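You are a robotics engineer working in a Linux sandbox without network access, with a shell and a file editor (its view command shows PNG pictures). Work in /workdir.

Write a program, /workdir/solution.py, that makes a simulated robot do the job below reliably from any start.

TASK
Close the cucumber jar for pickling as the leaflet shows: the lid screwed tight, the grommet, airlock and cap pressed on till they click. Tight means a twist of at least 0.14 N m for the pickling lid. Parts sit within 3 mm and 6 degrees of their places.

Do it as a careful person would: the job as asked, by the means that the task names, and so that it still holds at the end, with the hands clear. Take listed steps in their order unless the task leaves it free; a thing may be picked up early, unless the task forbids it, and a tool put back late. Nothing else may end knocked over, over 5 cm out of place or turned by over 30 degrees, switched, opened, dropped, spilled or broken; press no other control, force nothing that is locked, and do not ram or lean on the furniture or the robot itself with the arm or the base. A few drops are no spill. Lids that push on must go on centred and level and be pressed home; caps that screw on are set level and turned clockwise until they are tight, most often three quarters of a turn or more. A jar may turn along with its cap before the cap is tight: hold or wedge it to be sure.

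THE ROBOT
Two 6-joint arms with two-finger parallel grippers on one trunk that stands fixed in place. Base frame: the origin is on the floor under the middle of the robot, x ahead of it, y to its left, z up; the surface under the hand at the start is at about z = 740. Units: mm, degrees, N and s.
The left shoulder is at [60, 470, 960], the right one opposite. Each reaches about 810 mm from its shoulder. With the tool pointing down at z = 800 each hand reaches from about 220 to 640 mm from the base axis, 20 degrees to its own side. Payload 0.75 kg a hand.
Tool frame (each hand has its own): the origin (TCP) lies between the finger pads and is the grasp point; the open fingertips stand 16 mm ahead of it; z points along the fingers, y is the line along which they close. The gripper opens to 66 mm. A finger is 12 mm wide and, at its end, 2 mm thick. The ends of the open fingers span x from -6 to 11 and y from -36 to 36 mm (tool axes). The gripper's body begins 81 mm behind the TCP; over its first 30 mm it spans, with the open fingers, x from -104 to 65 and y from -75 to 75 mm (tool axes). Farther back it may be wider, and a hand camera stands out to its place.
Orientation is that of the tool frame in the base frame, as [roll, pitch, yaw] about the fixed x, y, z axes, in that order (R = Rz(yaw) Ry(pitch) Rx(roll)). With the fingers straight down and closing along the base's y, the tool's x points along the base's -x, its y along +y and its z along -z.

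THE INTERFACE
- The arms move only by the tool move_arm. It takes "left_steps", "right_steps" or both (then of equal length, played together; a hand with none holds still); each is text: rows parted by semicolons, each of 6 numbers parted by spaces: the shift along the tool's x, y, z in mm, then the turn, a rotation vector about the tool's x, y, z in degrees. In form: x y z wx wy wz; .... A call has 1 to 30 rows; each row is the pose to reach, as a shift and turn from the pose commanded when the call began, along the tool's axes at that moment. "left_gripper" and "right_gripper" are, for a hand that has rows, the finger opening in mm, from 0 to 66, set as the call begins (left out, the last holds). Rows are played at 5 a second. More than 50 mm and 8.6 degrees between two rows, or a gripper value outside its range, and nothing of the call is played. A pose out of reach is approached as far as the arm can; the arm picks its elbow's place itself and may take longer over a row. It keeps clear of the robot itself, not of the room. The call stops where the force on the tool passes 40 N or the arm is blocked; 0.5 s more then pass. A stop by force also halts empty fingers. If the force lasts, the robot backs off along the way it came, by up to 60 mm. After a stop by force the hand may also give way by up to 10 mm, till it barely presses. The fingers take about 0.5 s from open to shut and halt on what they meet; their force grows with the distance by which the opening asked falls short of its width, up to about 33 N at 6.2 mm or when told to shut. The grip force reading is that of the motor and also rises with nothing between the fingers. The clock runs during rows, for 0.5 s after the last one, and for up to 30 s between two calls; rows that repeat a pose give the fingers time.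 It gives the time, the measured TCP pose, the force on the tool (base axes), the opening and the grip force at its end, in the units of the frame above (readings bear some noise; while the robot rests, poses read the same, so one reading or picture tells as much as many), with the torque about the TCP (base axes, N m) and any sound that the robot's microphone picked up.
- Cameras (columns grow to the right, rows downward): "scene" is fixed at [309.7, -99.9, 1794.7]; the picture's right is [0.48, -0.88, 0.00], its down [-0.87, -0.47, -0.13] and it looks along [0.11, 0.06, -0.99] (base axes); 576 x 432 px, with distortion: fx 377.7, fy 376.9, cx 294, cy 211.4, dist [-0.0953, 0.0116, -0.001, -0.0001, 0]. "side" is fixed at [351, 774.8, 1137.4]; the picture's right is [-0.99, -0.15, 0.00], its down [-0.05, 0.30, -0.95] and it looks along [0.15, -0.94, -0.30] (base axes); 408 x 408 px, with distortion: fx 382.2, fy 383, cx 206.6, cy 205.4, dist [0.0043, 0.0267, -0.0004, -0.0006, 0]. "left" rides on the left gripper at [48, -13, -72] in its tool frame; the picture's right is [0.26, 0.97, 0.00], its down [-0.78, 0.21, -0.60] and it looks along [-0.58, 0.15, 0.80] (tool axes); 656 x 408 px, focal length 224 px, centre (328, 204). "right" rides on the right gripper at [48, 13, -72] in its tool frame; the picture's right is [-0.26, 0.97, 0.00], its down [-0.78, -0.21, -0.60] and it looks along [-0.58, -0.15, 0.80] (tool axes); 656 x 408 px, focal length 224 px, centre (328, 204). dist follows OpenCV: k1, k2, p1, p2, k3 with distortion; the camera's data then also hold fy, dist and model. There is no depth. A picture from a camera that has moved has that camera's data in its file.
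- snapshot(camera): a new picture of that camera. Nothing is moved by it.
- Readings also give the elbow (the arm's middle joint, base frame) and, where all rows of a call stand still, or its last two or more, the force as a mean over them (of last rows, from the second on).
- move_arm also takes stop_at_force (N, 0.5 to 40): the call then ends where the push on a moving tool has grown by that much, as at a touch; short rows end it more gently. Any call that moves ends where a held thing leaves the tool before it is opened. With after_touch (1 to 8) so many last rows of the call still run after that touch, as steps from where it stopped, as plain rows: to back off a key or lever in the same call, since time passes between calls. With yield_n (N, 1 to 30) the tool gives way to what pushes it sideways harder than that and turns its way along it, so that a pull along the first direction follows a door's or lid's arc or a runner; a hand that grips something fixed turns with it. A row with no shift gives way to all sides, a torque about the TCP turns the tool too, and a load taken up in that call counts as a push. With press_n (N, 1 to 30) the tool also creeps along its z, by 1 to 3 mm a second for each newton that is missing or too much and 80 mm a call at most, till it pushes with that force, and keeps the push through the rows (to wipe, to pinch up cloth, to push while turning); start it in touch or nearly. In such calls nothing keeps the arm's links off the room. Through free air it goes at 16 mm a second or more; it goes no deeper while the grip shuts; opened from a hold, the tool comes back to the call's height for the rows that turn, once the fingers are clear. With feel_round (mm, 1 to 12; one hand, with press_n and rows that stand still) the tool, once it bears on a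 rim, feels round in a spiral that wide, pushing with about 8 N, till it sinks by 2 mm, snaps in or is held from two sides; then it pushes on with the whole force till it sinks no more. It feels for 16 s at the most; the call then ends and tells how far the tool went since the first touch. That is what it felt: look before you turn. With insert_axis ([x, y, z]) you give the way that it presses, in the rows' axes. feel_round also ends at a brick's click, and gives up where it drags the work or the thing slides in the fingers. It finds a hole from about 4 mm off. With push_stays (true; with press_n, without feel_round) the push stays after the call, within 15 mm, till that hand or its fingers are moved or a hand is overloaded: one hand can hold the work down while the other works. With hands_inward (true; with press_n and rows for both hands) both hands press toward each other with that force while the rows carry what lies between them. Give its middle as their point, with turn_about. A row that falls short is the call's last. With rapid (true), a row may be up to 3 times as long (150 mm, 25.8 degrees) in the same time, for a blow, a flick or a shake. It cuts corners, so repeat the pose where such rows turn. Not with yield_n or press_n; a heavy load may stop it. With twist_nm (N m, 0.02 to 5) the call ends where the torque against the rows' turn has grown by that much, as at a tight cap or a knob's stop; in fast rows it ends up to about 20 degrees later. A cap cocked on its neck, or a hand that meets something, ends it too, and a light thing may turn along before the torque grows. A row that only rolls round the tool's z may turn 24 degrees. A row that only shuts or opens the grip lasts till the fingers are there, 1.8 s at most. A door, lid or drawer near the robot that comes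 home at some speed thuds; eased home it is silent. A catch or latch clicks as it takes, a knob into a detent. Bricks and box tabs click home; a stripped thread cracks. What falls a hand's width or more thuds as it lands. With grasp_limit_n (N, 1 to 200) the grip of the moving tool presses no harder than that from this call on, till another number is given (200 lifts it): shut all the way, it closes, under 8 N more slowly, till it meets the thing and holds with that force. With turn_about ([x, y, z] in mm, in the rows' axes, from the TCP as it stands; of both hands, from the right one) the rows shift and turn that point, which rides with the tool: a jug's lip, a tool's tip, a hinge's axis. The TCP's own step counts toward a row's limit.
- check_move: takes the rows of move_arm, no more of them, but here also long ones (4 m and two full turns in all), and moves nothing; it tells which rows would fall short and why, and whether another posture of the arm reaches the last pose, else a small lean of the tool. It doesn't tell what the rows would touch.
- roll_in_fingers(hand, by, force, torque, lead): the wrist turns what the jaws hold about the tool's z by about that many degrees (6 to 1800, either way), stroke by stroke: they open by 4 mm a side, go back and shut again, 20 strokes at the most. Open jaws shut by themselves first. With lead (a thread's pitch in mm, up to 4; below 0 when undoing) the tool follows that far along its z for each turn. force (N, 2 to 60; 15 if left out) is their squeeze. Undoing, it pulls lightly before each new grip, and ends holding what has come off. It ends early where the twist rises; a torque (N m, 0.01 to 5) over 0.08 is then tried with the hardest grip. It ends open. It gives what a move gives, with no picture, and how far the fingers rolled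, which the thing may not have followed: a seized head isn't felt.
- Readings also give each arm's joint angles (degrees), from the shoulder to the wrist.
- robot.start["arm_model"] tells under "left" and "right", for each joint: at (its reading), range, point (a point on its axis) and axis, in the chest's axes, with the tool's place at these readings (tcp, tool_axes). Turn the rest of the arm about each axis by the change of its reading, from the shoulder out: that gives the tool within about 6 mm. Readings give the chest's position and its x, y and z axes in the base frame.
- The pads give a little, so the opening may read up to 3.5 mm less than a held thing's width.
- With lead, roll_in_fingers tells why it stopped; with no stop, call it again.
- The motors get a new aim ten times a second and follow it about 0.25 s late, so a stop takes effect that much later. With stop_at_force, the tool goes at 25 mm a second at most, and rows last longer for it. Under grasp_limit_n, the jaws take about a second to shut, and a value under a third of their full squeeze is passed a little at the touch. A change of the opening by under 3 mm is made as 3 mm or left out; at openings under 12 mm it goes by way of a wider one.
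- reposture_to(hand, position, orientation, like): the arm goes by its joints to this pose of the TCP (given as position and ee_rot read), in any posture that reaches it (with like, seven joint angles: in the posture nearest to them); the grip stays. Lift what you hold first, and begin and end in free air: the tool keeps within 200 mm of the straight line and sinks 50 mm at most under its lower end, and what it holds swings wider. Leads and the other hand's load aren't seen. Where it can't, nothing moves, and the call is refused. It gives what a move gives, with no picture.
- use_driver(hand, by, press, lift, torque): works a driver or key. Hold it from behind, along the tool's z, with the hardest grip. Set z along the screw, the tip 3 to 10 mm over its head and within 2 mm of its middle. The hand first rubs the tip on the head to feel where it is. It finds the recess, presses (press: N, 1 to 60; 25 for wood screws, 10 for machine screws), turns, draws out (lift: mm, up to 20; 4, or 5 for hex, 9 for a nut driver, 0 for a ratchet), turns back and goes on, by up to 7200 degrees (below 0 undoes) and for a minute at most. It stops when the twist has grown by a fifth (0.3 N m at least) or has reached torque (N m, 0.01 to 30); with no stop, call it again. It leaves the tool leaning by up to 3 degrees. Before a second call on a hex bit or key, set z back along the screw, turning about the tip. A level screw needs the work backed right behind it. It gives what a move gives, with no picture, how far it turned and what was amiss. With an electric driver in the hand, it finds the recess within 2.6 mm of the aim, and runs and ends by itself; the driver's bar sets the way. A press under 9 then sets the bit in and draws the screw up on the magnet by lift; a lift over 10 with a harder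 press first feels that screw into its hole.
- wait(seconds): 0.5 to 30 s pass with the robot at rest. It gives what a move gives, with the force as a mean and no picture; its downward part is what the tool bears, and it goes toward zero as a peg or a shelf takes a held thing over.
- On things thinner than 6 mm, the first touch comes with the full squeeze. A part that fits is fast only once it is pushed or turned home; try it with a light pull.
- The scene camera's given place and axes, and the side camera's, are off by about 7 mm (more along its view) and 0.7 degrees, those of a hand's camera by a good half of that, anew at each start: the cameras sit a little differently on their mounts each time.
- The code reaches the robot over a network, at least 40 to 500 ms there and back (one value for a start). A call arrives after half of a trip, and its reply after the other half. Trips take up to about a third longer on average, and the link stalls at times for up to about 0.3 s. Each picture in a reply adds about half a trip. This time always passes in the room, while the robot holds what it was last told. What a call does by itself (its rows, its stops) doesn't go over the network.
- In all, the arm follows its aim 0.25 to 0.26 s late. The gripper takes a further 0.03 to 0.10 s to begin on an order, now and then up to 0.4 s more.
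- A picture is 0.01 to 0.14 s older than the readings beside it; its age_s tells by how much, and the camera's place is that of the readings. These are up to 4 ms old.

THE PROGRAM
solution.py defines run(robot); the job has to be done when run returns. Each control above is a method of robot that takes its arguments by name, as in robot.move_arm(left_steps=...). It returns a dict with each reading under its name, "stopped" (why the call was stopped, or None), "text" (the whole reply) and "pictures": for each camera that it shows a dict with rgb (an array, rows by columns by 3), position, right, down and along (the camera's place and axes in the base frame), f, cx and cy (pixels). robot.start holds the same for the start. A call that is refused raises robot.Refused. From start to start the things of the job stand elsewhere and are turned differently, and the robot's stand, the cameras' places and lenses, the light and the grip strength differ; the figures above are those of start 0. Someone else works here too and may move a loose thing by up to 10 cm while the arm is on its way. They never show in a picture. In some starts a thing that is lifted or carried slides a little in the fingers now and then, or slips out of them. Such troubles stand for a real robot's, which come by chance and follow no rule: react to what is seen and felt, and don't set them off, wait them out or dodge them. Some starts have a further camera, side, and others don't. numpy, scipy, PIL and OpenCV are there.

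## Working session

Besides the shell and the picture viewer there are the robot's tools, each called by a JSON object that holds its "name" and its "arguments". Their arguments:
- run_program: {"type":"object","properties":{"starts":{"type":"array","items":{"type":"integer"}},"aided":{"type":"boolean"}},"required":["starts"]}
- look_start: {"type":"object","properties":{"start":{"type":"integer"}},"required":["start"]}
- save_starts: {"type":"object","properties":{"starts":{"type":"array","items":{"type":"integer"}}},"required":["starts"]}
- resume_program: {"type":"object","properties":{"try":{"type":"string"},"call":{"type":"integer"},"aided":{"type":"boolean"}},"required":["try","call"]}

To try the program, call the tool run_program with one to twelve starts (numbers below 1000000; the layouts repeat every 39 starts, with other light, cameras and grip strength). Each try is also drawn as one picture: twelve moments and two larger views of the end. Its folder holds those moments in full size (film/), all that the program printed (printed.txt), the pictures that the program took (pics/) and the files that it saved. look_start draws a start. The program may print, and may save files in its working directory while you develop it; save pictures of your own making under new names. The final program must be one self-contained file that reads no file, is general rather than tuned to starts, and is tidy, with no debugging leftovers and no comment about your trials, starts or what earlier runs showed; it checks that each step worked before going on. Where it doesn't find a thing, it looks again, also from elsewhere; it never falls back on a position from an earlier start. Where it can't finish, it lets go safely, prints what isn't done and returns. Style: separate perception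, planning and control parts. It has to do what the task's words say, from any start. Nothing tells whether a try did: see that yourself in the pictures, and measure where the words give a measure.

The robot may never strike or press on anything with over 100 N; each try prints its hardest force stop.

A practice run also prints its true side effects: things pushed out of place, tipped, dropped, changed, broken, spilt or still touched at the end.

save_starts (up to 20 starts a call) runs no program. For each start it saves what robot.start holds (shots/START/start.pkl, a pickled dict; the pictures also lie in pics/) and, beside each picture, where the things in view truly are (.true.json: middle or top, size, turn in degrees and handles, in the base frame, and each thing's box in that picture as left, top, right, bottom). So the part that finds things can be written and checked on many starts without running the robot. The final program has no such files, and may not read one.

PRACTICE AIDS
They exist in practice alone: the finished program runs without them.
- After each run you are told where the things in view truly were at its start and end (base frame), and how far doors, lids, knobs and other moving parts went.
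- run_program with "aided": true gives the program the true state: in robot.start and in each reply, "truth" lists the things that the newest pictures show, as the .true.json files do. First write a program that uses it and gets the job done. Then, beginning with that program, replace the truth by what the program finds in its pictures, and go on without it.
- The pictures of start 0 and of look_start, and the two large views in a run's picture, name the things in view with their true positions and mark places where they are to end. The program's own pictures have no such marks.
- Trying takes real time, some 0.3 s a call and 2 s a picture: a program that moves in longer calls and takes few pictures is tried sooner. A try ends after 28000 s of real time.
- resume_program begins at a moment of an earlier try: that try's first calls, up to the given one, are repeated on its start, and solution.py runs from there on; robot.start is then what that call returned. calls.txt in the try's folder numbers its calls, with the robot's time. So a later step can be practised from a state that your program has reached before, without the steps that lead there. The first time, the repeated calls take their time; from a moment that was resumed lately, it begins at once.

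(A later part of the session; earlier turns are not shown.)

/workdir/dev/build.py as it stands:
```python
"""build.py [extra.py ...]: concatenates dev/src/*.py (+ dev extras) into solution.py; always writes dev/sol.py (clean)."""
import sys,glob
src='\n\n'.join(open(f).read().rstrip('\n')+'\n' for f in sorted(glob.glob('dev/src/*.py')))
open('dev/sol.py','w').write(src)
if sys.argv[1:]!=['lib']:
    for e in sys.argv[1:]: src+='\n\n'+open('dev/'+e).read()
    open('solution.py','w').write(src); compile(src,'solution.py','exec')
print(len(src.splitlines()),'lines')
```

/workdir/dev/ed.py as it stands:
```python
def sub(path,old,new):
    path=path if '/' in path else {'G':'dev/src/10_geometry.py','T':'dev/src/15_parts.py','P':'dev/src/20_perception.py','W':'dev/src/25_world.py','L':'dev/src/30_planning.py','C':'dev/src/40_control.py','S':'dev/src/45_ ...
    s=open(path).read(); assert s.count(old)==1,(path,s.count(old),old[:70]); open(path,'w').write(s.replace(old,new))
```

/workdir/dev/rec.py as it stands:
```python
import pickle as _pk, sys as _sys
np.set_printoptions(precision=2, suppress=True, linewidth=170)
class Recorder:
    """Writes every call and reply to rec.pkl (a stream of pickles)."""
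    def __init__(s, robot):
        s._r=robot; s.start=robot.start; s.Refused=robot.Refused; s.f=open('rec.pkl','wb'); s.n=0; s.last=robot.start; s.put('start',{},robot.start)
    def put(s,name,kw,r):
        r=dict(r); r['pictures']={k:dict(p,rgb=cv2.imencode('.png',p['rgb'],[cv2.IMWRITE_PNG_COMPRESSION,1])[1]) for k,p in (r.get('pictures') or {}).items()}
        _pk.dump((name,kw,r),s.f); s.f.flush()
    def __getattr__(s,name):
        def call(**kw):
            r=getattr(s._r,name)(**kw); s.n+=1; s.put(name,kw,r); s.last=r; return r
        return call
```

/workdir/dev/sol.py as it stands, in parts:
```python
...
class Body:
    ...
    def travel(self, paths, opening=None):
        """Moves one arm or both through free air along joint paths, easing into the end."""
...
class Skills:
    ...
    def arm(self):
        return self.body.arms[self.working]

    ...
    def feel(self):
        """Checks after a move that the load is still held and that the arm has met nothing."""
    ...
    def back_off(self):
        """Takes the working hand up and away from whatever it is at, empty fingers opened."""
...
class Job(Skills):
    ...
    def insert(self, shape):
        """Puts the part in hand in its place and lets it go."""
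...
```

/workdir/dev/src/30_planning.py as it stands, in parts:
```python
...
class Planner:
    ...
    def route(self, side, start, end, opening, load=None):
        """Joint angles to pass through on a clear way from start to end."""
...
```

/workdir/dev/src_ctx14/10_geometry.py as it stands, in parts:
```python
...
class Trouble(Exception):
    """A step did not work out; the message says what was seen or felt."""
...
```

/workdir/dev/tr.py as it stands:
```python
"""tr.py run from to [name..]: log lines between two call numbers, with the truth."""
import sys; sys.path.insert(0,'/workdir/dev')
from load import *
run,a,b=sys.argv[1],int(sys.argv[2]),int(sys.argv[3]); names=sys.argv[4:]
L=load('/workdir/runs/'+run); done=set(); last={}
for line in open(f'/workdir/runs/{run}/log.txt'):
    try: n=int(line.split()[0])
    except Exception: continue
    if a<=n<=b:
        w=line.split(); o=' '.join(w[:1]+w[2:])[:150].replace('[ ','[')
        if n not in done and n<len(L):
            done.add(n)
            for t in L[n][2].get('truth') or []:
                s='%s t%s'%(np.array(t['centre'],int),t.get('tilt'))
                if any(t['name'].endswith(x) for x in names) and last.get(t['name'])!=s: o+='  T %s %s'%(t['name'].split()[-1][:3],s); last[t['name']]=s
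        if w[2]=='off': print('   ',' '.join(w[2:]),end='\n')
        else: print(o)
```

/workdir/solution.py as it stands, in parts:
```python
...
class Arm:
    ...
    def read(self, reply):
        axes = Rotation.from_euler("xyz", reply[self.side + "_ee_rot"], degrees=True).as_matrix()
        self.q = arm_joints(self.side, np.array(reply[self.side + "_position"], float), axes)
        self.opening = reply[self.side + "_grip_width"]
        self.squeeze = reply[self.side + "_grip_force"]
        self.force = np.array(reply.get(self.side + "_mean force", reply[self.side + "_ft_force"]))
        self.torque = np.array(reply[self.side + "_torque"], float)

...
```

```bash
cd /workdir; for r in 051_start104 048_start91; do echo == $r; n=$(grep -m1 "no clear way" runs/$r/log.txt | awk '{print $1}'); python3 dev/tr.py $r $((n-14)) $((n+8)) jar weight lid | grep -v "  off " | sed "s/ F \[[^]]*\] tz [-0-9.]*//" | cut -c1-190 ; done; python3 dev/tr.py 050_start98 326 331 grommet airlock cap | cut -c1-200
```

```text
== 051_start104
56 mv l 4 p [524. 350.1 847.1] g 65.8 0.0  T jar [338 306 823] t0  T wei [448 302 757] t0  T lid [518 134 758] t0
57 SWEEP
57 fit p57 weight 0.32/0.73/1.00 d [-1.2 4.6 -0.2] 5.7 deg foot [440.1 310.4 773.7] BAD
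57 IDENT weight 1 ('lean 0 head 0', array([442.1, 304.8, 756.4]))
58 mv l 5 p [476.6 287.6 839. ] g 65.8 0.0
60 mv l 5 p [400.5 187.2 839.1] g 65.8 0.0
61 IDENT weight 2 ('lean 0 head 0', array([442.1, 304.6, 756.3]))
61 PICK weight left tilt -6 head 40 cost 1.3 [442.1 304.6 756.3]
62 mv l 14 p [474.6 301.6 830.3] g 37.8 0.1
63 fit p63 weight 0.91/1.00/1.00 d [0.7 0.5 -0. ] 0.0 deg foot [442.8 305.1 739.4]
63 fit p63 weight 0.91/1.00/1.00 d [0. 0. 0.] 0.0 deg foot [442.8 305.1 739.4]
64 mv l 3 p [454.3 302.4 825.7] g 37.8 0.0
65 mv l 3 p [451.5 302.7 781. ] g 37.8 0.0
66 fit p66 weight 0.80/0.89/1.00 d [0.2 0.1 -0.2] 0.0 deg foot [443. 305.2 739.2]
67 mv l 2 p [451.3 301.3 772.6] g 37.8 0.1
68 mv l 4 p [451.1 301.3 772.4] g 28.8 32.8
68 HELD [-0.7 0. -0.8] [0.11 -0. -0.99]
69 mv l 4 p [450.9 302.1 826.5] g 28.8 32.9  T wei [448 303 810] t1
70 fit p70 weight 0.70/0.65/0.94 d [-0.9 -0.8 -0.1] 1.0 deg foot [442.8 305.9 793.3]  T wei [448 303 811] t1
70 fit p70 weight 0.69/0.65/0.94 d [-0.9 -0.9 -0.1] 1.2 deg foot [442.8 305.9 793.3]
70 fit p70 weight 0.74/0.66/0.94 d [-0.8 -0.6 -0.6] 0.4 deg foot [442.9 306.1 792.8]
70 INSERT
70 TROUBLE there is no clear way for the arm
70 BACK_OFF
71 mv l 3 p [451.8 302.2 827. ] g 28.8 32.8  T wei [449 303 811] t0
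72 mv l 4 p [450. 302.2 886.9] g 28.8 33.6  T wei [447 303 871] t0
72 FIND_JAR
73 mv l 12 p [345.4 228.6 1056.3] g 28.8 32.7  T wei [ 346  236 1039] t6
74 fit p74 press 0.84/1.00/0.98 d [0.1 0.3 0.3] 0.0 deg foot [332.1 308.4 861.1]
74 PUT_ASIDE
74 SET_DOWN
75 mv l 10 p [332.2 7.6 835.5] g 28.8 33.2  T wei [335  19 819] t1
76 mv l 3 p [332.5 6.8 807.7] g 28.8 33.1  T wei [336  19 791] t1
77 mv l 3 p [331.2 7.3 796.5] g 28.8 33.6  T wei [334  19 780] t0
78 mv l 3 p [329.6 9.9 781.4] g 28.8 32.7  T wei [333  22 765] t1
== 048_start91
105 mv r 5 p [416.8 -57.7 908. ] g 66.0 0.0  T jar [ 534 -187  823] t0  T wei [ 535 -186  883] t0  T lid [525 -76 758] t0
106 IDENT lid 2 ('lean 0 head 0', array([521.5, -68. , 757.9]))
106 PICK lid right tilt 18 head 345 cost 1.7 [521.5 -68. 757.9]
107 mv r 5 p [525.6 -75.7 842.5] g 55.0 0.0
108 fit p108 lid 0.92/0.84/1.00 d [0. -0.2 -0. ] 0.0 deg foot [521.5 -68.2 740.1]
108 fit p108 lid 0.92/0.84/1.00 d [0.1 -0.2 0.2] 0.0 deg foot [521.6 -68.5 740.3]
109 mv r 3 p [525.6 -74.3 790.1] g 55.0 0.1
110 fit p110 lid 0.65/0.89/0.92 d [0. 0. -0.3] 0.0 deg foot [521.7 -68.4 739.9]
111 mv r 3 p [525.1 -77.9 778.8] g 55.0 0.0
112 mv r 2 p [525.1 -76.4 776.5] g 55.0 0.4
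113 mv r 2 p [524. -77.7 777. ] g 55.0 0.1  T lid [524 -77 758] t0
114 mv r 2 p [526.3 -75.7 782.5] g 55.0 0.0
115 mv r 2 p [525.8 -73.7 781.9] g 55.0 0.2
116 mv r 4 p [525.9 -73.7 781.8] g 39.0 33.0  T lid [525 -74 758] t0
116 HELD [0.4 -0. 2.1] [-0.3 0. -0.95]
117 mv r 4 p [524.4 -78.6 828.9] g 39.0 33.2  T lid [524 -79 805] t1
118 fit p118 lid 0.71/0.68/0.85 d [-0.5 0.1 -0.3] 0.2 deg foot [520.8 -70.9 787.1]
118 fit p118 lid 0.77/0.69/0.85 d [-0.3 0. -0.3] 1.2 deg foot [521. -71. 787.]
118 fit p118 lid 0.78/0.69/0.85 d [-0.3 -0. -0.3] 1.4 deg foot [521. -71. 787.1]
118 INSERT
118 TROUBLE there is no clear way for the arm
118 BACK_OFF
119 mv r 3 p [524.3 -78.7 831.4] g 39.0 32.6  T lid [524 -79 807] t1
120 mv r 4 p [522.7 -80.2 887.8] g 39.0 33.6  T lid [522 -81 864] t2
120 FIND_JAR
121 mv r 11 p [448.2 -232.2 1022. ] g 39.0 32.8  T lid [ 437 -237 1001] t31
122 PUT_ASIDE  T lid [ 437 -237 1002] t31
122 SET_DOWN
123 mv r 11 p [335.7 55.3 844.2] g 39.0 33.0  T lid [336  57 822] t1
124 mv r 3 p [334.5 51.2 815.2] g 39.0 33.2  T lid [334  53 793] t1
125 mv r 3 p [332.9 49.3 797.8] g 39.0 33.0  T lid [332  51 775] t1
126 mv r 3 p [336. 52. 785.3] g 39.0 32.7  T lid [336  53 762] t1
326 mv r 4 p [451.3 -86.3 1031.1] F [3. 2.7 16.3] tz -0.05 g 6.1 0.0  T gro [449 -92 928] t0  T air [449 -93 962] t0  T cap [ 449  -93 1007] t0
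327 mv r 4 p [451.3 -86.4 1030.9] F [1.8 1.9 18.1] tz 0.05 g 6.1 0.0  T gro [449 -93 928] t0  T cap [ 448  -93 1007] t1
328 mv r 4 p [451.6 -86.7 1030. ] F [1.8 2.8 19.5] tz 0.0 g 6.1 0.4 {'heard': 'snap'}  T cap [ 449  -93 1006] t0
329 mv r 3 p [451.8 -86.2 1030.4] F [1.8 2.4 2.2] tz -0.04 g 6.1 0.0 {'heard': 'pop'}  T air [449 -92 962] t0  T cap [ 449  -92 1007] t0
330 mv r 3 p [451.3 -86.2 1070.2] F [-5.4 -4.4 -2.4] tz -0.03 g 6.1 0.0 {'heard': 'snap'}  T air [449 -93 962] t0  T cap [ 449  -93 1007] t0
330 INSPECT
331 mv r 2 p [451.8 -85.3 1071.8] F [2.8 1.6 1.5] tz 0.02 g 49.9 0.1
```

```bash
cd /workdir && python3 - <<'EOF'
import sys; sys.path.insert(0,'dev')
from ed import sub
sub('S',"""        self.body.travel({side: self.planner.route(side, self.arm.q, q, width, self.load)}, opening)
        self.feel()
""","""        path = self.planner.route(side, self.arm.q, q, width, self.load)
        if not path:
            self.back_off()
            path = self.planner.route(side, self.arm.q, q, width, self.load)
        if not path:
            raise Trouble("there is no clear way for the arm")
        self.body.travel({side: path}, opening)
        self.feel()
""")
sub('L',"""        if best is None:
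            raise Trouble("there is no clear way for the arm")
        return best
""","""        return best
""")
sub('L','"""Joint angles to pass through on a clear way from start to end."""','"""Joint angles to pass through on a clear way from start to end, or None."""')
sub('J',"ATTEMPTS = 6\n","ATTEMPTS = 8\n")
EOF
grep -n "\.route(" dev/src/*.py dev/*.py | cut -c1-140; sed -n '330,$p' dev/src/30_planning.py; cat dev/src/10_geometry.py | sed -n 1,60p
```

```text
dev/src/45_skills.py:61:        path = self.planner.route(side, self.arm.q, q, width, self.load)
dev/src/45_skills.py:64:            path = self.planner.route(side, self.arm.q, q, width, self.load)
dev/sol.py:1676:        self.body.travel({side: self.planner.route(side, self.arm.q, q, width, self.load)}, opening)
dev/sol_020.py:1470:        self.body.travel({side: self.planner.route(side, self.arm.q, q, width, self.load)}, opening)
dev/sol_021.py:1562:        self.body.travel({side: self.planner.route(side, self.arm.q, q, width, self.load)}, opening)
dev/sol_026.py:1580:        self.body.travel({side: self.planner.route(side, self.arm.q, q, width, self.load)}, opening)
dev/sol_028.py:1615:        self.body.travel({side: self.planner.route(side, self.arm.q, q, width, self.load)}, opening)
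dev/sol_029.py:1649:        self.body.travel({side: self.planner.route(side, self.arm.q, q, width, self.load)}, opening)
dev/sol_030.py:1658:        self.body.travel({side: self.planner.route(side, self.arm.q, q, width, self.load)}, opening)
dev/sol_031.py:1668:        self.body.travel({side: self.planner.route(side, self.arm.q, q, width, self.load)}, opening)
dev/t_fall.py:17:            q0=P.joints(st,w.things[sh],HOVER); w.remove(sh); P.route(st.side,q0,P.joints(e,to,rise),st.grip.opening,st.hel
dev/t_plan.py:21:            q0=P.joints(st,w.things[sh],HOVER); w.remove(sh); P.route(st.side,q0,P.joints(e,to,rise),st.grip.opening,st.hel
        """The cost and the joint angles of having a hand at a point in free air, looking down."""
        heading, tilt = np.array(list(product(HEADINGS, np.arange(-12.0, 61, 12)))).T
        q = self.rig.joints(side, point, hand_axes(heading, tilt))
        costs = awkwardness(q) + (tilt / 30)**2
        usable = np.isfinite(costs)
        if usable.any():
            costs[usable] += tightness(self.clearance(side, q[usable], WIDE_OPEN, load) - 8)
        return costs.min(), q[np.argmin(costs)]

    def outlook(self, view, q, target, opening, load=None, slants=HIGH):
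        """Joint angles near q from which a hand's camera sees the target within these slants.

        The view is any of that camera; it tells the lens and what the fingers and load hide.
        """
        side, view = view.camera, copy(view)
        view.q, view.opening = q, opening
        tcp, axes = self.rig.tool(side, q)
        free = self.rig.aim(view).free_of([load.carried(tcp, axes)] if load else [])
        free = cv2.erode(free, np.ones((9, 9)), borderValue=0)
        shape = target.shape
        marks = target.points(shape.radius, shape.height * np.array([[0.75], [1]]),
                              np.arange(0, 6.2, 0.4)).reshape(-1, 3)
        across = np.arange(-150.0, 151, 20 if slants == STEEP else 25)
        places = tcp + np.array(list(product(across, across, (0.0, 30.0, 70.0))))
        options, costs = [], []
        for swing, nod in product((0, -25, 25), (0, 13, 26, -13)):
            turned = about(2, swing) @ axes @ about(1, nod)
            seen = sample(free, view.project(tcp + (marks - places[:, None]) @ turned @ axes.T))
            rays = places + turned @ self.rig.mount(side)[0] - target.at(shape.height)
            slant = angle_between(rays, UP)
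            options.append(self.rig.joints(side, places, turned))
            costs.append(np.linalg.norm(places - tcp, axis=1) / 250 + abs(swing) / 120
                         + abs(nod) / 80 + 3 * np.maximum(0.85 - seen.mean(axis=1), 0)
                         + np.abs(slant - np.clip(slant, *slants)) / 30)
        options, costs = np.vstack(options), np.concatenate(costs)
        costs += 0.05 * awkwardness(options) + (np.abs(options - q).max(axis=1) > 50)
        best = [i for i in np.argsort(costs)[:600] if np.isfinite(costs[i])]
        gaps = self.clearance(side, np.vstack([q, options[best]]), opening, load)
        clear = options[best][gaps[1:] > min(gaps[0] - 1, 18)]
        return clear[0] if len(clear) else q
"""Closes the cucumber jar for pickling: press, weight, lid, grommet, airlock, float, cap.

The file has five parts: geometry, perception, planning, control and the job itself.
Lengths are in mm, angles in degrees, forces in N and torques in N m.
"""
import time
from contextlib import suppress
from copy import copy
from dataclasses import dataclass, field, replace
from functools import cache
from itertools import product

import cv2
import numpy as np
from scipy.linalg import block_diag
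from scipy.spatial.transform import Rotation

# =============================================================================================
# Geometry: rotations, the arms and the parts
# =============================================================================================

UP = np.array([0.0, 0.0, 1.0])
LEVEL = np.array([1.0, 1.0, 0.0])
SIDES = {"left": -1, "right": 1}
JOINT_MIN = np.array([-175.0, -104.0, 2.0, -175.0, -105.0, -175.0])
JOINT_MAX = np.array([175.0, 70.0, 178.0, 175.0, 126.0, 175.0])
UPPER_ARM = np.array([60.0, 0.0, 300.0])
FOREARM = 300.0
WRIST_TO_TCP = 199.7


class Trouble(Exception):
    """A step did not work out; the message says what was seen or felt."""


def unit(v):
    return v / np.maximum(np.linalg.norm(v, axis=-1, keepdims=True), 1e-9)


def level_length(v):
    return np.hypot(v[..., 0], v[..., 1])


def turn(rotvec):
    return Rotation.from_rotvec(rotvec, degrees=True).as_matrix()


def rotvec_of(matrix):
    return Rotation.from_matrix(matrix).as_rotvec(degrees=True)


def about(axis, angle):
    """Rotation matrices about the x (0), y (1) or z (2) axis, for one angle or many."""
    a = np.radians(angle)
    i, j = (axis + 1) % 3, (axis + 2) % 3
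    m = np.zeros(np.shape(a) + (3, 3))
    m[..., axis, axis] = 1.0
    m[..., i, i] = m[..., j, j] = np.cos(a)
    m[..., j, i] = np.sin(a)
    m[..., i, j] = -np.sin(a)
```

```bash
cd /workdir && cat dev/src/25_world.py
```

```text
LEAFLET_HEIGHT, LEAFLET_DEPTH, LEAFLET_LEAN = 268.0, 200.0, np.radians(28.0)


@dataclass(frozen=True)
class Obstacle:
    """A thing with flat faces: a point, the faces' outward normals and their distances from it."""
    origin: np.ndarray
    normals: tuple
    offsets: tuple

    def distance(self, points):
        return np.max((points - self.origin) @ np.transpose(self.normals) - self.offsets, axis=-1)


def level_grid(xs, ys, z):
    return np.stack(np.meshgrid(xs, ys, [z]), axis=-1)[:, :, 0]


def largest_patch(grid, mask):
    """The points of a grid in the largest patch of its mask, specks and cracks ignored."""
    mask = cv2.morphologyEx(mask.astype(np.uint8), cv2.MORPH_OPEN, np.ones((3, 3)))
    mask = cv2.morphologyEx(mask, cv2.MORPH_CLOSE, np.ones((5, 5)))
    count, labels = cv2.connectedComponents(mask)
    return max((grid[labels == label] for label in range(1, count)), key=len, default=[])


def find_leaflet(view, things):
    """The leaflet, which stands like a tent, from the straight line of its foot; or None."""
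    grid = level_grid(np.arange(380.0, 900, 4), np.arange(-520.0, 520, 4), TABLE_Z)
    white = sample(view.likeness(WHITE_COLOUR) * view.free_of(things), view.project(grid))
    cells = largest_patch(grid, white > 0.3)
    if len(cells) < 400:
        return None

    def front(away):
        return cells[cells @ away < np.percentile(cells @ away, 0.3) + 20]

    away = max(about(2, np.arange(-40.0, 41))[:, :, 0], key=lambda way: len(front(way)))
    across = np.cross(UP, away)
    low, high = np.percentile(front(away) @ across, [0, 100])
    foot = away * np.min(front(away) @ away) + across * (low + high) / 2 + TABLE_Z * UP
    face, half = UP * np.sin(LEAFLET_LEAN) - away * np.cos(LEAFLET_LEAN), max((high - low) / 2, 210)
    return Obstacle(foot, (face, away, across, -across, UP),
                    (0, LEAFLET_DEPTH, half, half, LEAFLET_HEIGHT))


def find_block(views, things):
    """The wooden block, from the rectangle of its top; or None."""
    block, score = search_table(views, [resting(BLOCK)], things)
    if score < 0.3:
        return None
    span = np.arange(-80.0, 80, 1.5)
    grid = block.foot + level_grid(span, span, BLOCK.height)
    seen = np.array([sample(view.free_of(things), view.project(grid)) for view in views])
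    alike = np.array([sample(view.likeness(BLOCK.colour), view.project(grid)) for view in views])
    share = np.sum(seen * alike, axis=0) / (seen.sum(axis=0) + 0.1)
    cells = largest_patch(grid, share >= 0.6 * np.percentile(share, 90))
    middle, sides, angle = cv2.minAreaRect(cells[:, :2].astype(np.float32))
    x, y, _ = about(2, angle).T
    return Obstacle(np.r_[middle, TABLE_Z], (x, -x, y, -y, UP),
                    (*np.repeat(sides, 2) / 2 + 1, BLOCK.height))


class World:
    """Where the things are: those on the table, and the stack of parts in and on the jar."""

    GUIDES = (PRESS, WEIGHT, LID, FLOAT, CAP)

    def __init__(self):
        self.rig = Rig()
        self.things, self.marks, self.stack, self.obstacles = {}, {}, [JAR], []
        self.hands = list(SIDES)   # those whose cameras can be worked by

    def others(self, *shapes):
        return [thing for shape, thing in self.things.items() if shape not in shapes]

    def put(self, thing):
        """Records a new pose; earlier sightings of the part no longer tell where it is."""
        self.things[thing.shape] = thing
        self.marks.pop(thing.shape, None)

    def remove(self, shape):
        self.things.pop(shape, None)
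        self.marks.pop(shape, None)

    @property
    def anchor(self):
        """The part of the stack that shows best where the jar stands."""
        return next(shape for shape in (LID, WEIGHT, PRESS, JAR) if shape in self.stack)

    def move_stack(self, anchor):
        """Records a new pose of the anchor; the rest of the stack follows it over the table."""
        shift = (anchor.foot - self.things.get(anchor.shape, anchor).foot) * LEVEL
        for shape in self.stack:
            self.put(anchor if shape is anchor.shape else self.things[shape].moved(shift))

    def calibrate(self, views):
        """Learns the rig's errors from the fingers and from the parts of the plainest colours.

        Tells whether enough of these parts were in sight.
        """
        rig = self.rig
        rig.forget()
        self.things, self.marks = {}, {}
        for camera in self.hands + ["scene"]:
            rig.wood[camera] = wood_tone(taken_by(camera, views))
        for side in self.hands:
            rig.learn_mount(taken_by(side, views))
        for view in views:
            rig.aim(view)
        for shape in self.GUIDES:
            found = [(view, *search_table([view], [resting(shape)])) for view in views]
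            found = [each for each in found if each[2] > 0.45]
            if len(found) < 2:
                continue
            middles = np.array([thing.middle for _, thing, _ in found])
            votes = np.exp(-(np.linalg.norm(middles - middles[:, None], axis=2) / 80)**2)
            votes = max(votes * [score**2 for _, _, score in found], key=np.sum)
            self.things[shape] = resting(shape, votes @ middles / votes.sum())
            self.marks[shape] = rig.add_landmark(self.things[shape].middle)
            for (view, thing, _), vote in zip(found, votes):
                if vote > 0.05:
                    rig.add_sighting(view, self.marks[shape], thing)
        if len(self.marks) < 3:
            return False
        self.adjust(views, (20, 8, 3))
        for doubt in (4.0, 1.5):
            rig.sightings = []
            for view in views:
                self.sight(view, self.marks, doubt)
            self.adjust(views)
        return True

    def adjust(self, views, scales=(2.5,)):
        self.rig.adjust(scales)
        for shape, mark in self.marks.items():
            thing = self.things[shape]
            self.things[shape] = thing.moved(self.rig.landmarks[mark] - thing.middle)
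        for view in views:
            self.rig.aim(view)

    def over_jar(self, thing):
        return JAR in self.things and level_length(thing.middle - self.things[JAR].foot) < 45

    def cover(self, view, thing, held=None):
        """The things that may hide part of this one in a view."""
        def nearer(other):
            if self.over_jar(thing) and self.over_jar(other):
                return order.index(other.shape) > order.index(thing.shape)
            return (np.linalg.norm((other.middle - view.place)[:2])
                    < np.linalg.norm((thing.middle - view.place)[:2]))

        order = (JAR,) + PARTS
        cover = [other for other in self.others(thing.shape) if nearer(other)]
        return cover + ([held.carried(*self.rig.tool(view.camera, view.q))] if held else [])

    def fit(self, view, thing, spread, held=None):
        """The part's outline fitted in a view, or None if it is out of sight there."""
        cover = self.cover(view, thing, held)
        points, _, contour = outline(thing, view.place, 5)
        if np.mean(sample(view.free_of(cover), view.project(points[contour])[None])) < 0.25:
            return None
        return fit_outline(view, thing, spread, cover)

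    def fit_either_way(self, views, thing, spread, trust=0.0):
        """Fits in the views that show the part; a lying one is also tried end for end."""
        guesses = [(thing, trust)]
        if abs(thing.axis[2]) < 0.05:
            middle = 2 * skin(thing).mean(axis=0) - thing.middle
            guesses.append((resting(thing.shape, middle, -thing.axis), 0.0))
        options = []
        for guess, merit in guesses:
            fits = {view: fit for view in views if (fit := self.fit(view, guess, spread))}
            merit += sum(fit.support**2 for fit in fits.values())
            if thing.shape is AIRLOCK:
                merit += sum(stem_contrast(view, fit.thing) for view, fit in fits.items())
            options.append((merit, list(fits.values())))
        return max(options, key=lambda option: option[0])[1]

    def sight(self, view, shapes, doubt):
        """Adds what a view shows of the landmarks to the calibration."""
        for shape in shapes:
            fit = self.fit(view, self.things[shape], spread_of(doubt, doubt))
            if fit and fit.good:
                self.rig.add_sighting(view, self.marks[shape], fit.thing, fit.information)

    def identify(self, thing, views):
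        """Of all the ways that a part may rest at this place, the one that fits best, or None.

        With two views, it may also be found propped up on something else.
        """
        def fitted(pose):
            fits = [self.fit(view, pose, spread_of(4, 1.2, 0, 6 * pose.lying)) for view in views]
            return list(filter(None, fits))

        def evidence(fits):
            return sum(map(Fit.evidence, fits))

        shape = thing.shape
        fits = max(map(fitted, table_poses(shape, shape.leans, thing.middle)), key=evidence)
        if len(views) == 2 and not (fits and min(fit.support for fit in fits) > 0.75):
            guesses = [pose.moved(rise * UP) for rise in (5, 20)
                       for pose in table_poses(shape, {25, *shape.leans}, thing.middle, 6)]
            propped = agreed_pose(views, product(guesses, [spread_of(5, 5, 10)]))
            if propped and evidence(rivals := fitted(propped)) > 1.2 * evidence(fits):
                fits = rivals
        fit = max(fits, key=Fit.evidence, default=None)
        return fit.thing if fit and fit.good else None

    def search(self, poses, views):
        """Looks all over the table for a part in one of these poses; gives it roughly, or None."""
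        shape = poses[0].shape
        taken = self.others(shape, *(self.stack if shape in self.stack else ()))
        thing, score = search_table(views, poses, taken)
        if score < 0.3:
            return None
        fits = self.fit_either_way(views, thing, spread_of(4, 0.5, 0, 8 * thing.lying))
        found = [fit.thing for fit in fits if fit.good]
        if not found:
            return self.identify(thing, views) or (thing if score > 0.5 else None)
        axis = unit(np.median([each.axis for each in found], axis=0))
        middle = np.r_[np.median([each.middle for each in found], axis=0)[:2], thing.middle[2]]
        return Thing(shape, middle - axis * shape.height / 2, axis)
```

```bash
cd /workdir && python3 dev/build.py rec.py dbg.py | tail -1 && python3 dev/mock.py 0 1 2>&1 | tail -4 | cut -c1-200
```

```text
2483 lines
airlock: in place
float: in place
cap: in place
1 ok sim 472 calls 265 pics 71 cpu 24 on 7 clicks 3 turn 440 [(195, 'lid', np.float32(0.23))]
```

{"name": "run_program", "arguments": {"starts": [108,109,110,111,112,113,114,115], "aided": true}}

```text
start 108: the program ran to its end; ended at 575 s after 353 calls; force stops 0; side effects: none; picture: runs/052_start108/film.png
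truly, at the start (base frame, mm): cucumber jar middle [277.0, -153.0, 822.0], turned -62.0 degrees; pickle press middle [487.0, -29.0, 759.0], turned 26.0 degrees; pickling weight middle [339.0, 162.0, 757.0], turned -1.0 degrees; airlock float middle [398.0, -376.0, 761.0], turned 151.0 degrees; pickling lid middle [465.0, 95.0, 758.0], turned -96.0 degrees; grommet middle [530.0, -302.0, 748.0], turned 128.0 degrees; airlock middle [225.0, -351.0, 757.0], turned 43.0 degrees; airlock cap middle [455.0, -458.0, 746.0], turned 50.0 degrees; airlock block middle [400.0, -250.0, 754.0], turned -90.0 degrees; pickling leaflet middle [685.0, 43.0, 873.0], turned -80.0 degrees
truly, at the end (base frame, mm): cucumber jar middle [276.0, -153.0, 823.0], turned -62.0 degrees; pickle press middle [278.0, -153.0, 881.0], turned 37.0 degrees; pickling weight middle [278.0, -153.0, 883.0], turned 48.0 degrees; airlock float middle [277.0, -152.0, 971.0], turned -166.0 degrees; pickling lid middle [276.0, -153.0, 909.0], turned -177.0 degrees; grommet middle [276.0, -153.0, 928.0], turned 114.0 degrees; airlock middle [276.0, -153.0, 962.0], turned 101.0 degrees; airlock cap middle [276.0, -153.0, 1007.0], turned 102.0 degrees; pinwheel middle [330.0, 806.0, 755.0], turned -100.0 degrees
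press: in place
weight: in place
lid: tight, with a twist of 0.35 N m read at the wrist
lid: in place
grommet: in place
airlock: the airlock is not between the fingers
airlock: in place
float: in place
cap: in place

start 109: the program ran to its end; ended at 462 s after 308 calls; force stops 0; side effects: none; picture: runs/052_start109/film.png
truly, at the start (base frame, mm): cucumber jar middle [320.0, -103.0, 822.0], turned 126.0 degrees; pickle press middle [259.0, 59.0, 759.0], turned -6.0 degrees; pickling weight middle [366.0, 143.0, 757.0], turned 85.0 degrees; airlock float middle [338.0, -373.0, 761.0], turned -117.0 degrees; pickling lid middle [453.0, -93.0, 758.0], turned -88.0 degrees; grommet middle [389.0, -2.0, 748.0], turned 73.0 degrees; airlock middle [251.0, -276.0, 757.0], turned -39.0 degrees; airlock cap middle [486.0, -213.0, 746.0], turned -106.0 degrees; airlock block middle [400.0, -250.0, 754.0], turned -90.0 degrees; pickling leaflet middle [629.0, -52.0, 873.0], turned -89.0 degrees
truly, at the end (base frame, mm): cucumber jar middle [321.0, -103.0, 822.0], turned 125.0 degrees; pickle press middle [321.0, -102.0, 881.0], turned -22.0 degrees; pickling weight middle [321.0, -102.0, 883.0], turned 104.0 degrees; airlock float middle [321.0, -104.0, 971.0], turned -82.0 degrees; pickling lid middle [321.0, -103.0, 909.0], turned -148.0 degrees; grommet middle [321.0, -103.0, 928.0], turned 73.0 degrees; airlock middle [321.0, -103.0, 962.0], turned -29.0 degrees; airlock cap middle [321.0, -103.0, 1007.0], turned -85.0 degrees; pinwheel middle [330.0, 806.0, 755.0], turned -100.0 degrees
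press: in place
weight: in place
lid: the lid is not where it was
lid: tight, with a twist of 0.44 N m read at the wrist
lid: in place
grommet: in place
airlock: in place
float: in place
cap: in place

start 110: the program ran to its end; ended at 641 s after 366 calls; force stops 0; side effects: none; picture: runs/052_start110/film.png
truly, at the start (base frame, mm): cucumber jar middle [471.0, -49.0, 822.0], turned -58.0 degrees; pickle press middle [331.0, 69.0, 759.0], turned 170.0 degrees; pickling weight middle [344.0, -60.0, 757.0], turned -52.0 degrees; airlock float middle [304.0, -386.0, 761.0], turned -5.0 degrees; pickling lid middle [315.0, 357.0, 758.0], turned 41.0 degrees; grommet middle [456.0, -361.0, 748.0], turned -47.0 degrees; airlock middle [482.0, -453.0, 757.0], turned -40.0 degrees; airlock cap middle [336.0, -257.0, 746.0], turned 131.0 degrees; airlock block middle [450.0, -200.0, 754.0], turned -90.0 degrees; pickling leaflet middle [704.0, -119.0, 873.0], turned -104.0 degrees
truly, at the end (base frame, mm): cucumber jar middle [470.0, -48.0, 823.0], turned -65.0 degrees; pickle press middle [470.0, -47.0, 881.0], turned 143.0 degrees; pickling weight middle [470.0, -47.0, 883.0], turned -66.0 degrees; airlock float middle [472.0, -48.0, 971.0], turned -59.0 degrees; pickling lid middle [470.0, -48.0, 909.0], turned 114.0 degrees; grommet middle [470.0, -48.0, 928.0], turned -122.0 degrees; airlock middle [470.0, -48.0, 962.0], turned 124.0 degrees; airlock cap middle [470.0, -48.0, 1007.0], turned 72.0 degrees
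press: in place
weight: in place
lid: tight, with a twist of 0.50 N m read at the wrist
lid: in place
grommet: in place
airlock: the arm did not get there: stopped in row 4 (right hand): the held thing left the tool; the commanded pose is now the measured one
airlock: the airlock is not where it was
airlock: in place
float: in place
cap: in place

start 111: the program ran to its end; ended at 569 s after 313 calls; force stops 0; side effects: none; picture: runs/052_start111/film.png
truly, at the start (base frame, mm): cucumber jar middle [369.0, -119.0, 822.0], turned 153.0 degrees; pickle press middle [240.0, -35.0, 759.0], turned -57.0 degrees; pickling weight middle [298.0, 236.0, 757.0], turned 21.0 degrees; airlock float middle [497.0, -157.0, 761.0], turned 41.0 degrees; pickling lid middle [421.0, 130.0, 758.0], turned -150.0 degrees; grommet middle [508.0, -104.0, 748.0], turned -56.0 degrees; airlock middle [295.0, -418.0, 757.0], turned 94.0 degrees; airlock cap middle [400.0, -252.0, 746.0], turned -39.0 degrees; airlock block middle [400.0, -350.0, 754.0], turned -90.0 degrees
truly, at the end (base frame, mm): cucumber jar middle [369.0, -119.0, 822.0], turned 153.0 degrees; pickle press middle [368.0, -119.0, 881.0], turned -68.0 degrees; pickling weight middle [369.0, -118.0, 883.0], turned 96.0 degrees; airlock float middle [369.0, -119.0, 971.0], turned 56.0 degrees; pickling lid middle [369.0, -119.0, 909.0], turned 63.0 degrees; grommet middle [369.0, -119.0, 928.0], turned -53.0 degrees; airlock middle [369.0, -119.0, 962.0], turned 140.0 degrees; airlock cap middle [369.0, -119.0, 1007.0], turned -25.0 degrees; pinwheel middle [330.0, 706.0, 755.0], turned -100.0 degrees; pinwheel middle [250.0, 706.0, 755.0], turned 11.0 degrees; pinwheel middle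 [410.0, 706.0, 755.0], turned 8.0 degrees; airlock block middle [400.0, -350.0, 754.0], turned -90.0 degrees; baking sheet middle [330.0, 745.0, 744.0], turned -90.0 degrees; pinwheel middle [250.0, 784.0, 755.0], turned -45.0 degrees
press: in place
weight: the arm did not get there: stopped in row 4 (left hand): the held thing left the tool; the commanded pose is now the measured one
weight: in place
lid: tight, with a twist of 0.45 N m read at the wrist
lid: in place
grommet: in place
airlock: in place
float: in place
cap: in place

start 112: the program ran to its end; ended at 572 s after 332 calls; force stops 0; side effects: none; picture: runs/052_start112/film.png
truly, at the start (base frame, mm): cucumber jar middle [402.0, -154.0, 822.0], turned -106.0 degrees; pickle press middle [550.0, -86.0, 759.0], turned 69.0 degrees; pickling weight middle [533.0, 149.0, 757.0], turned 4.0 degrees; airlock float middle [270.0, -314.0, 761.0], turned 143.0 degrees; pickling lid middle [398.0, 68.0, 758.0], turned 99.0 degrees; grommet middle [273.0, -186.0, 748.0], turned -134.0 degrees; airlock middle [266.0, -421.0, 757.0], turned -50.0 degrees; airlock cap middle [405.0, -445.0, 746.0], turned -46.0 degrees; airlock block middle [450.0, -300.0, 754.0], turned -90.0 degrees
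truly, at the end (base frame, mm): cucumber jar middle [401.0, -158.0, 822.0], turned -119.0 degrees; pickle press middle [402.0, -158.0, 881.0], turned 62.0 degrees; pickling weight middle [402.0, -158.0, 883.0], turned -82.0 degrees; airlock float middle [400.0, -158.0, 971.0], turned 148.0 degrees; pickling lid middle [401.0, -158.0, 909.0], turned -20.0 degrees; grommet middle [401.0, -158.0, 928.0], turned 153.0 degrees; airlock middle [401.0, -158.0, 962.0], turned -35.0 degrees; airlock cap middle [401.0, -158.0, 1007.0], turned -5.0 degrees; pinwheel middle [300.0, 756.0, 755.0], turned 11.0 degrees; pinwheel middle [460.0, 756.0, 755.0], turned 8.0 degrees; airlock block middle [450.0, -300.0, 754.0], turned -90.0 degrees
press: in place
weight: in place
lid: tight, with a twist of 0.73 N m read at the wrist
lid: in place
grommet: in place
airlock: in place
float: in place
cap: in place

start 113: the program ran to its end; ended at 671 s after 397 calls; force stops 0; side effects: none; picture: runs/052_start113/film.png
truly, at the start (base frame, mm): cucumber jar middle [471.0, -116.0, 822.0], turned -78.0 degrees; pickle press middle [422.0, 215.0, 759.0], turned 91.0 degrees; pickling weight middle [296.0, 240.0, 757.0], turned -95.0 degrees; airlock float middle [374.0, -354.0, 761.0], turned -138.0 degrees; pickling lid middle [506.0, 41.0, 758.0], turned 22.0 degrees; grommet middle [323.0, -89.0, 748.0], turned -22.0 degrees; airlock middle [386.0, -267.0, 757.0], turned 144.0 degrees; airlock cap middle [614.0, -40.0, 746.0], turned 163.0 degrees; airlock block middle [500.0, -250.0, 754.0], turned -90.0 degrees
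truly, at the end (base frame, mm): cucumber jar middle [471.0, -118.0, 822.0], turned -81.0 degrees; pickle press middle [471.0, -118.0, 881.0], turned 39.0 degrees; pickling weight middle [472.0, -118.0, 883.0], turned -134.0 degrees; airlock float middle [472.0, -118.0, 971.0], turned -172.0 degrees; pickling lid middle [471.0, -118.0, 909.0], turned -82.0 degrees; grommet middle [471.0, -118.0, 928.0], turned 127.0 degrees; airlock middle [471.0, -118.0, 962.0], turned -42.0 degrees; airlock cap middle [471.0, -118.0, 1007.0], turned 144.0 degrees; pinwheel middle [350.0, 806.0, 755.0], turned 11.0 degrees
press: in place
weight: in place
lid: tight, with a twist of 0.50 N m read at the wrist
lid: in place
grommet: the arm did not get there: stopped in row 4 (right hand): the held thing left the tool; the commanded pose is now the measured one
grommet: in place
airlock: in place
float: in place
cap: in place

start 114: the program ran to its end; ended at 451 s after 300 calls; force stops 0; side effects: none; picture: runs/052_start114/film.png
truly, at the start (base frame, mm): cucumber jar middle [390.0, -86.0, 822.0], turned -66.0 degrees; pickle press middle [514.0, -165.0, 759.0], turned 11.0 degrees; pickling weight middle [381.0, 227.0, 757.0], turned 63.0 degrees; airlock float middle [686.0, -261.0, 761.0], turned -82.0 degrees; pickling lid middle [474.0, 65.0, 758.0], turned -152.0 degrees; grommet middle [601.0, -507.0, 748.0], turned 99.0 degrees; airlock middle [376.0, -430.0, 757.0], turned -106.0 degrees; airlock cap middle [456.0, -355.0, 746.0], turned 83.0 degrees; airlock block middle [550.0, -300.0, 754.0], turned -90.0 degrees
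truly, at the end (base frame, mm): cucumber jar middle [390.0, -85.0, 823.0], turned -68.0 degrees; pickle press middle [390.0, -85.0, 881.0], turned 24.0 degrees; pickling weight middle [390.0, -85.0, 883.0], turned 84.0 degrees; airlock float middle [391.0, -85.0, 971.0], turned -51.0 degrees; pickling lid middle [390.0, -85.0, 909.0], turned 122.0 degrees; grommet middle [390.0, -85.0, 928.0], turned 177.0 degrees; airlock middle [390.0, -85.0, 962.0], turned -119.0 degrees; airlock cap middle [390.0, -85.0, 1007.0], turned 118.0 degrees; pinwheel middle [400.0, 756.0, 755.0], turned 11.0 degrees
press: in place
weight: in place
lid: tight, with a twist of 0.72 N m read at the wrist
lid: in place
grommet: in place
airlock: in place
float: in place
cap: in place

start 115: the program ran to its end; ended at 650 s after 394 calls; force stops 0; side effects: none; picture: runs/052_start115/film.png
truly, at the start (base frame, mm): cucumber jar middle [501.0, -141.0, 822.0], turned -97.0 degrees; pickle press middle [414.0, -20.0, 759.0], turned -178.0 degrees; pickling weight middle [416.0, 104.0, 757.0], turned -156.0 degrees; airlock float middle [394.0, -174.0, 761.0], turned 149.0 degrees; pickling lid middle [590.0, 125.0, 758.0], turned -84.0 degrees; grommet middle [361.0, -359.0, 748.0], turned -12.0 degrees; airlock middle [379.0, -116.0, 757.0], turned -84.0 degrees; airlock cap middle [611.0, -4.0, 746.0], turned 82.0 degrees
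truly, at the end (base frame, mm): cucumber jar middle [500.0, -143.0, 822.0], turned -102.0 degrees; pickle press middle [500.0, -141.0, 881.0], turned 163.0 degrees; pickling weight middle [499.0, -142.0, 883.0], turned -175.0 degrees; airlock float middle [499.0, -143.0, 971.0], turned 116.0 degrees; pickling lid middle [500.0, -143.0, 909.0], turned 135.0 degrees; grommet middle [500.0, -143.0, 928.0], turned -83.0 degrees; airlock middle [500.0, -143.0, 962.0], turned -103.0 degrees; airlock cap middle [500.0, -143.0, 1007.0], turned -18.0 degrees
press: in place
weight: in place
lid: the lid is not between the fingers
lid: tight, with a twist of 0.64 N m read at the wrist
lid: in place
grommet: in place
airlock: in place
float: in place
cap: in place
```

```bash
cd /workdir && python3 dev/build.py && cp -r dev/src dev/src_final1 && python3 - <<'EOF'
import ast,re,collections
s=open('solution.py').read(); t=ast.parse(s)
print('long lines',[i+1 for i,l in enumerate(s.splitlines()) if len(l)>100],'trailing',[i+1 for i,l in enumerate(s.splitlines()) if l!=l.rstrip()])
words=collections.Counter(re.findall(r'[A-Za-z_]\w*',s))
names=set()
for n in ast.walk(t):
    if isinstance(n,(ast.FunctionDef,ast.ClassDef)): names.add(n.name)
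    if isinstance(n,ast.Name) and isinstance(n.ctx,ast.Store): names.add(n.id)
    if isinstance(n,ast.Attribute) and isinstance(n.ctx,ast.Store): names.add(n.attr)
    if isinstance(n,ast.alias): names.add(n.asname or n.name)
print('used once',[n for n in names if words[n]<2])
for f in ast.walk(t):
    if isinstance(f,ast.FunctionDef):
        st={n.id for n in ast.walk(f) if isinstance(n,ast.Name) and isinstance(n.ctx,ast.Store)}|{a.arg for a in f.args.args}
        ld={n.id for n in ast.walk(f) if isinstance(n,ast.Name) and isinstance(n.ctx,ast.Load)}
        u=st-ld-{'_','self'}
        if u: print('unused in',f.name,u)
EOF
grep -n -i -E "open\(|truth|debug|pickle\b|imwrite|imread|np\.load|np\.save|start [0-9]|trial|earlier run|TODO|XXX|print\(" solution.py | cut -c1-140; grep -n "#" solution.py | grep -v "=====" | cut -c1-135
```

```text
2386 lines
long lines [] trailing []
used once ['run']
757:        light, trial = np.log(view.image.max(axis=2) + 20), view.project(points - shifts)
758:        steps = sample(light, trial + outward) - sample(light, trial - outward)
2223:                print(f"lid: tight, with a twist of {twists[-1]:.2f} N m read at the wrist")
2345:                print(f"{shape.name}: {trouble}")
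2373:            print(f"The {self.hold.held.shape.name} is still held: it could not be set down.")
2382:            print(f"{undone.pop(0).name}: in place")
2384:        print(f"Stopped: {trouble}. Not done: {', '.join(shape.name for shape in undone)}.")
19:# Geometry: rotations, the arms and the parts
176:BLOCK = Shape("block", ((0, 0), (45, 0), (45, 28), (0, 28)),     # a cylinder round its corners
240:# Perception: pictures, outlines and the calibration of the arms
243:# Edges of a finger in the tool frame, y counted outward from its pad, and a hull round it.
291:        self.q = self.opening = None           # of the arm, if the camera rides on one
506:    support: float             # share of the visible contour that lies on an edge
507:    visible: float             # share of the contour that is in sight
508:    length: int                # how many points of the contour are in sight
509:    colour: float              # share of what is in sight that has the part's colour
510:    surprise: float            # the squared distance from the guess, in likely errors
511:    information: np.ndarray    # of the middle's place, from the edges alone
675:    root: np.ndarray           # turns an error of the point into units of its scatter
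888:        self.hands = list(SIDES)   # those whose cameras can be worked by
1043:# Planning: grasps, clearances and routes
1051:    floor: float = 0.0         # the fingertips stay above this height of the part
1053:    margin: float = 0.0        # gap between each open finger and the part
1060:# The usual grip of each part comes first; further ones are for tight places.
1069:# Where the fingertips bear on the parts that are pressed home.
1080:# Looks, by their angle from the vertical.
1085:# Balls (x, y, z, radius) that cover a finger, y outward from its pad, and the rest of the hand.
1093:# Balls round the forearm's two links: how far behind the wrist, how far to the side, radius.
1199:        self.shunned = []          # arms and their joint angles at which a step has failed
1414:# Control: moving the soft arms
1417:JOINT_STIFFNESS = np.array([1.4, 4.4, 4.1, 1.5, 2.0, 1.0])         # N m per degree
1418:JOINT_FRICTION = np.array([0.22, 0.68, 0.38, 0.06, 0.06, 0.22])    # in degrees of command
1420:SETTLING_TIME = 0.3            # pictures lag, and an arm still sways when its move ends
1459:        self.mounts = []           # where each picture put the camera in the tool frame
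1460:        self.bias = np.zeros(6)    # the lead that is needed beyond gravity_lead
1466:        self.drag = np.zeros(6)    # how far each joint's friction is taken up, from -1 to 1
1516:        self.clicks = 0            # how many fits were heard to snap in and not to pop out again
1517:        self.leaning = False       # whether an arm leant on something during the last move
1518:        self.slipping = False      # whether that move ended as a held thing left its place
1614:# Poses of the left hand for looking round: TCP, heading, tilt and sideways lean.
1634:        self.views = {}            # the newest view of each camera
1635:        self.working = None        # the arm that is not parked
1636:        self.hold = None           # the stance in which a part is held
1638:    # ---- Moving
1748:    # ---- Looking
1901:    # ---- Handling
1952:        if self.arm.opening < stance.grip.opening - 4:     # wedged in an opening
1982:# The job
1991:    clicks: int = 0            # how many fits have snapped in once this part is in place
1992:    cocked: float = 5.0        # the greatest lean at which it can still be fastened
1993:    drop: float = 0.0          # how far it falls after it is let go
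2014:# Shifts of the aim for each try at an opening that a part has missed.
2019:SNUG = 0.16                    # a twist as read, beyond what a lid that runs free shows
2020:TWIST_MARGINS = (1, 0.3), (2, 0.15), (3, 0.1)      # readings in a row, and their least excess
2088:            return True        # once it is let go, it finds the hole by itself
```

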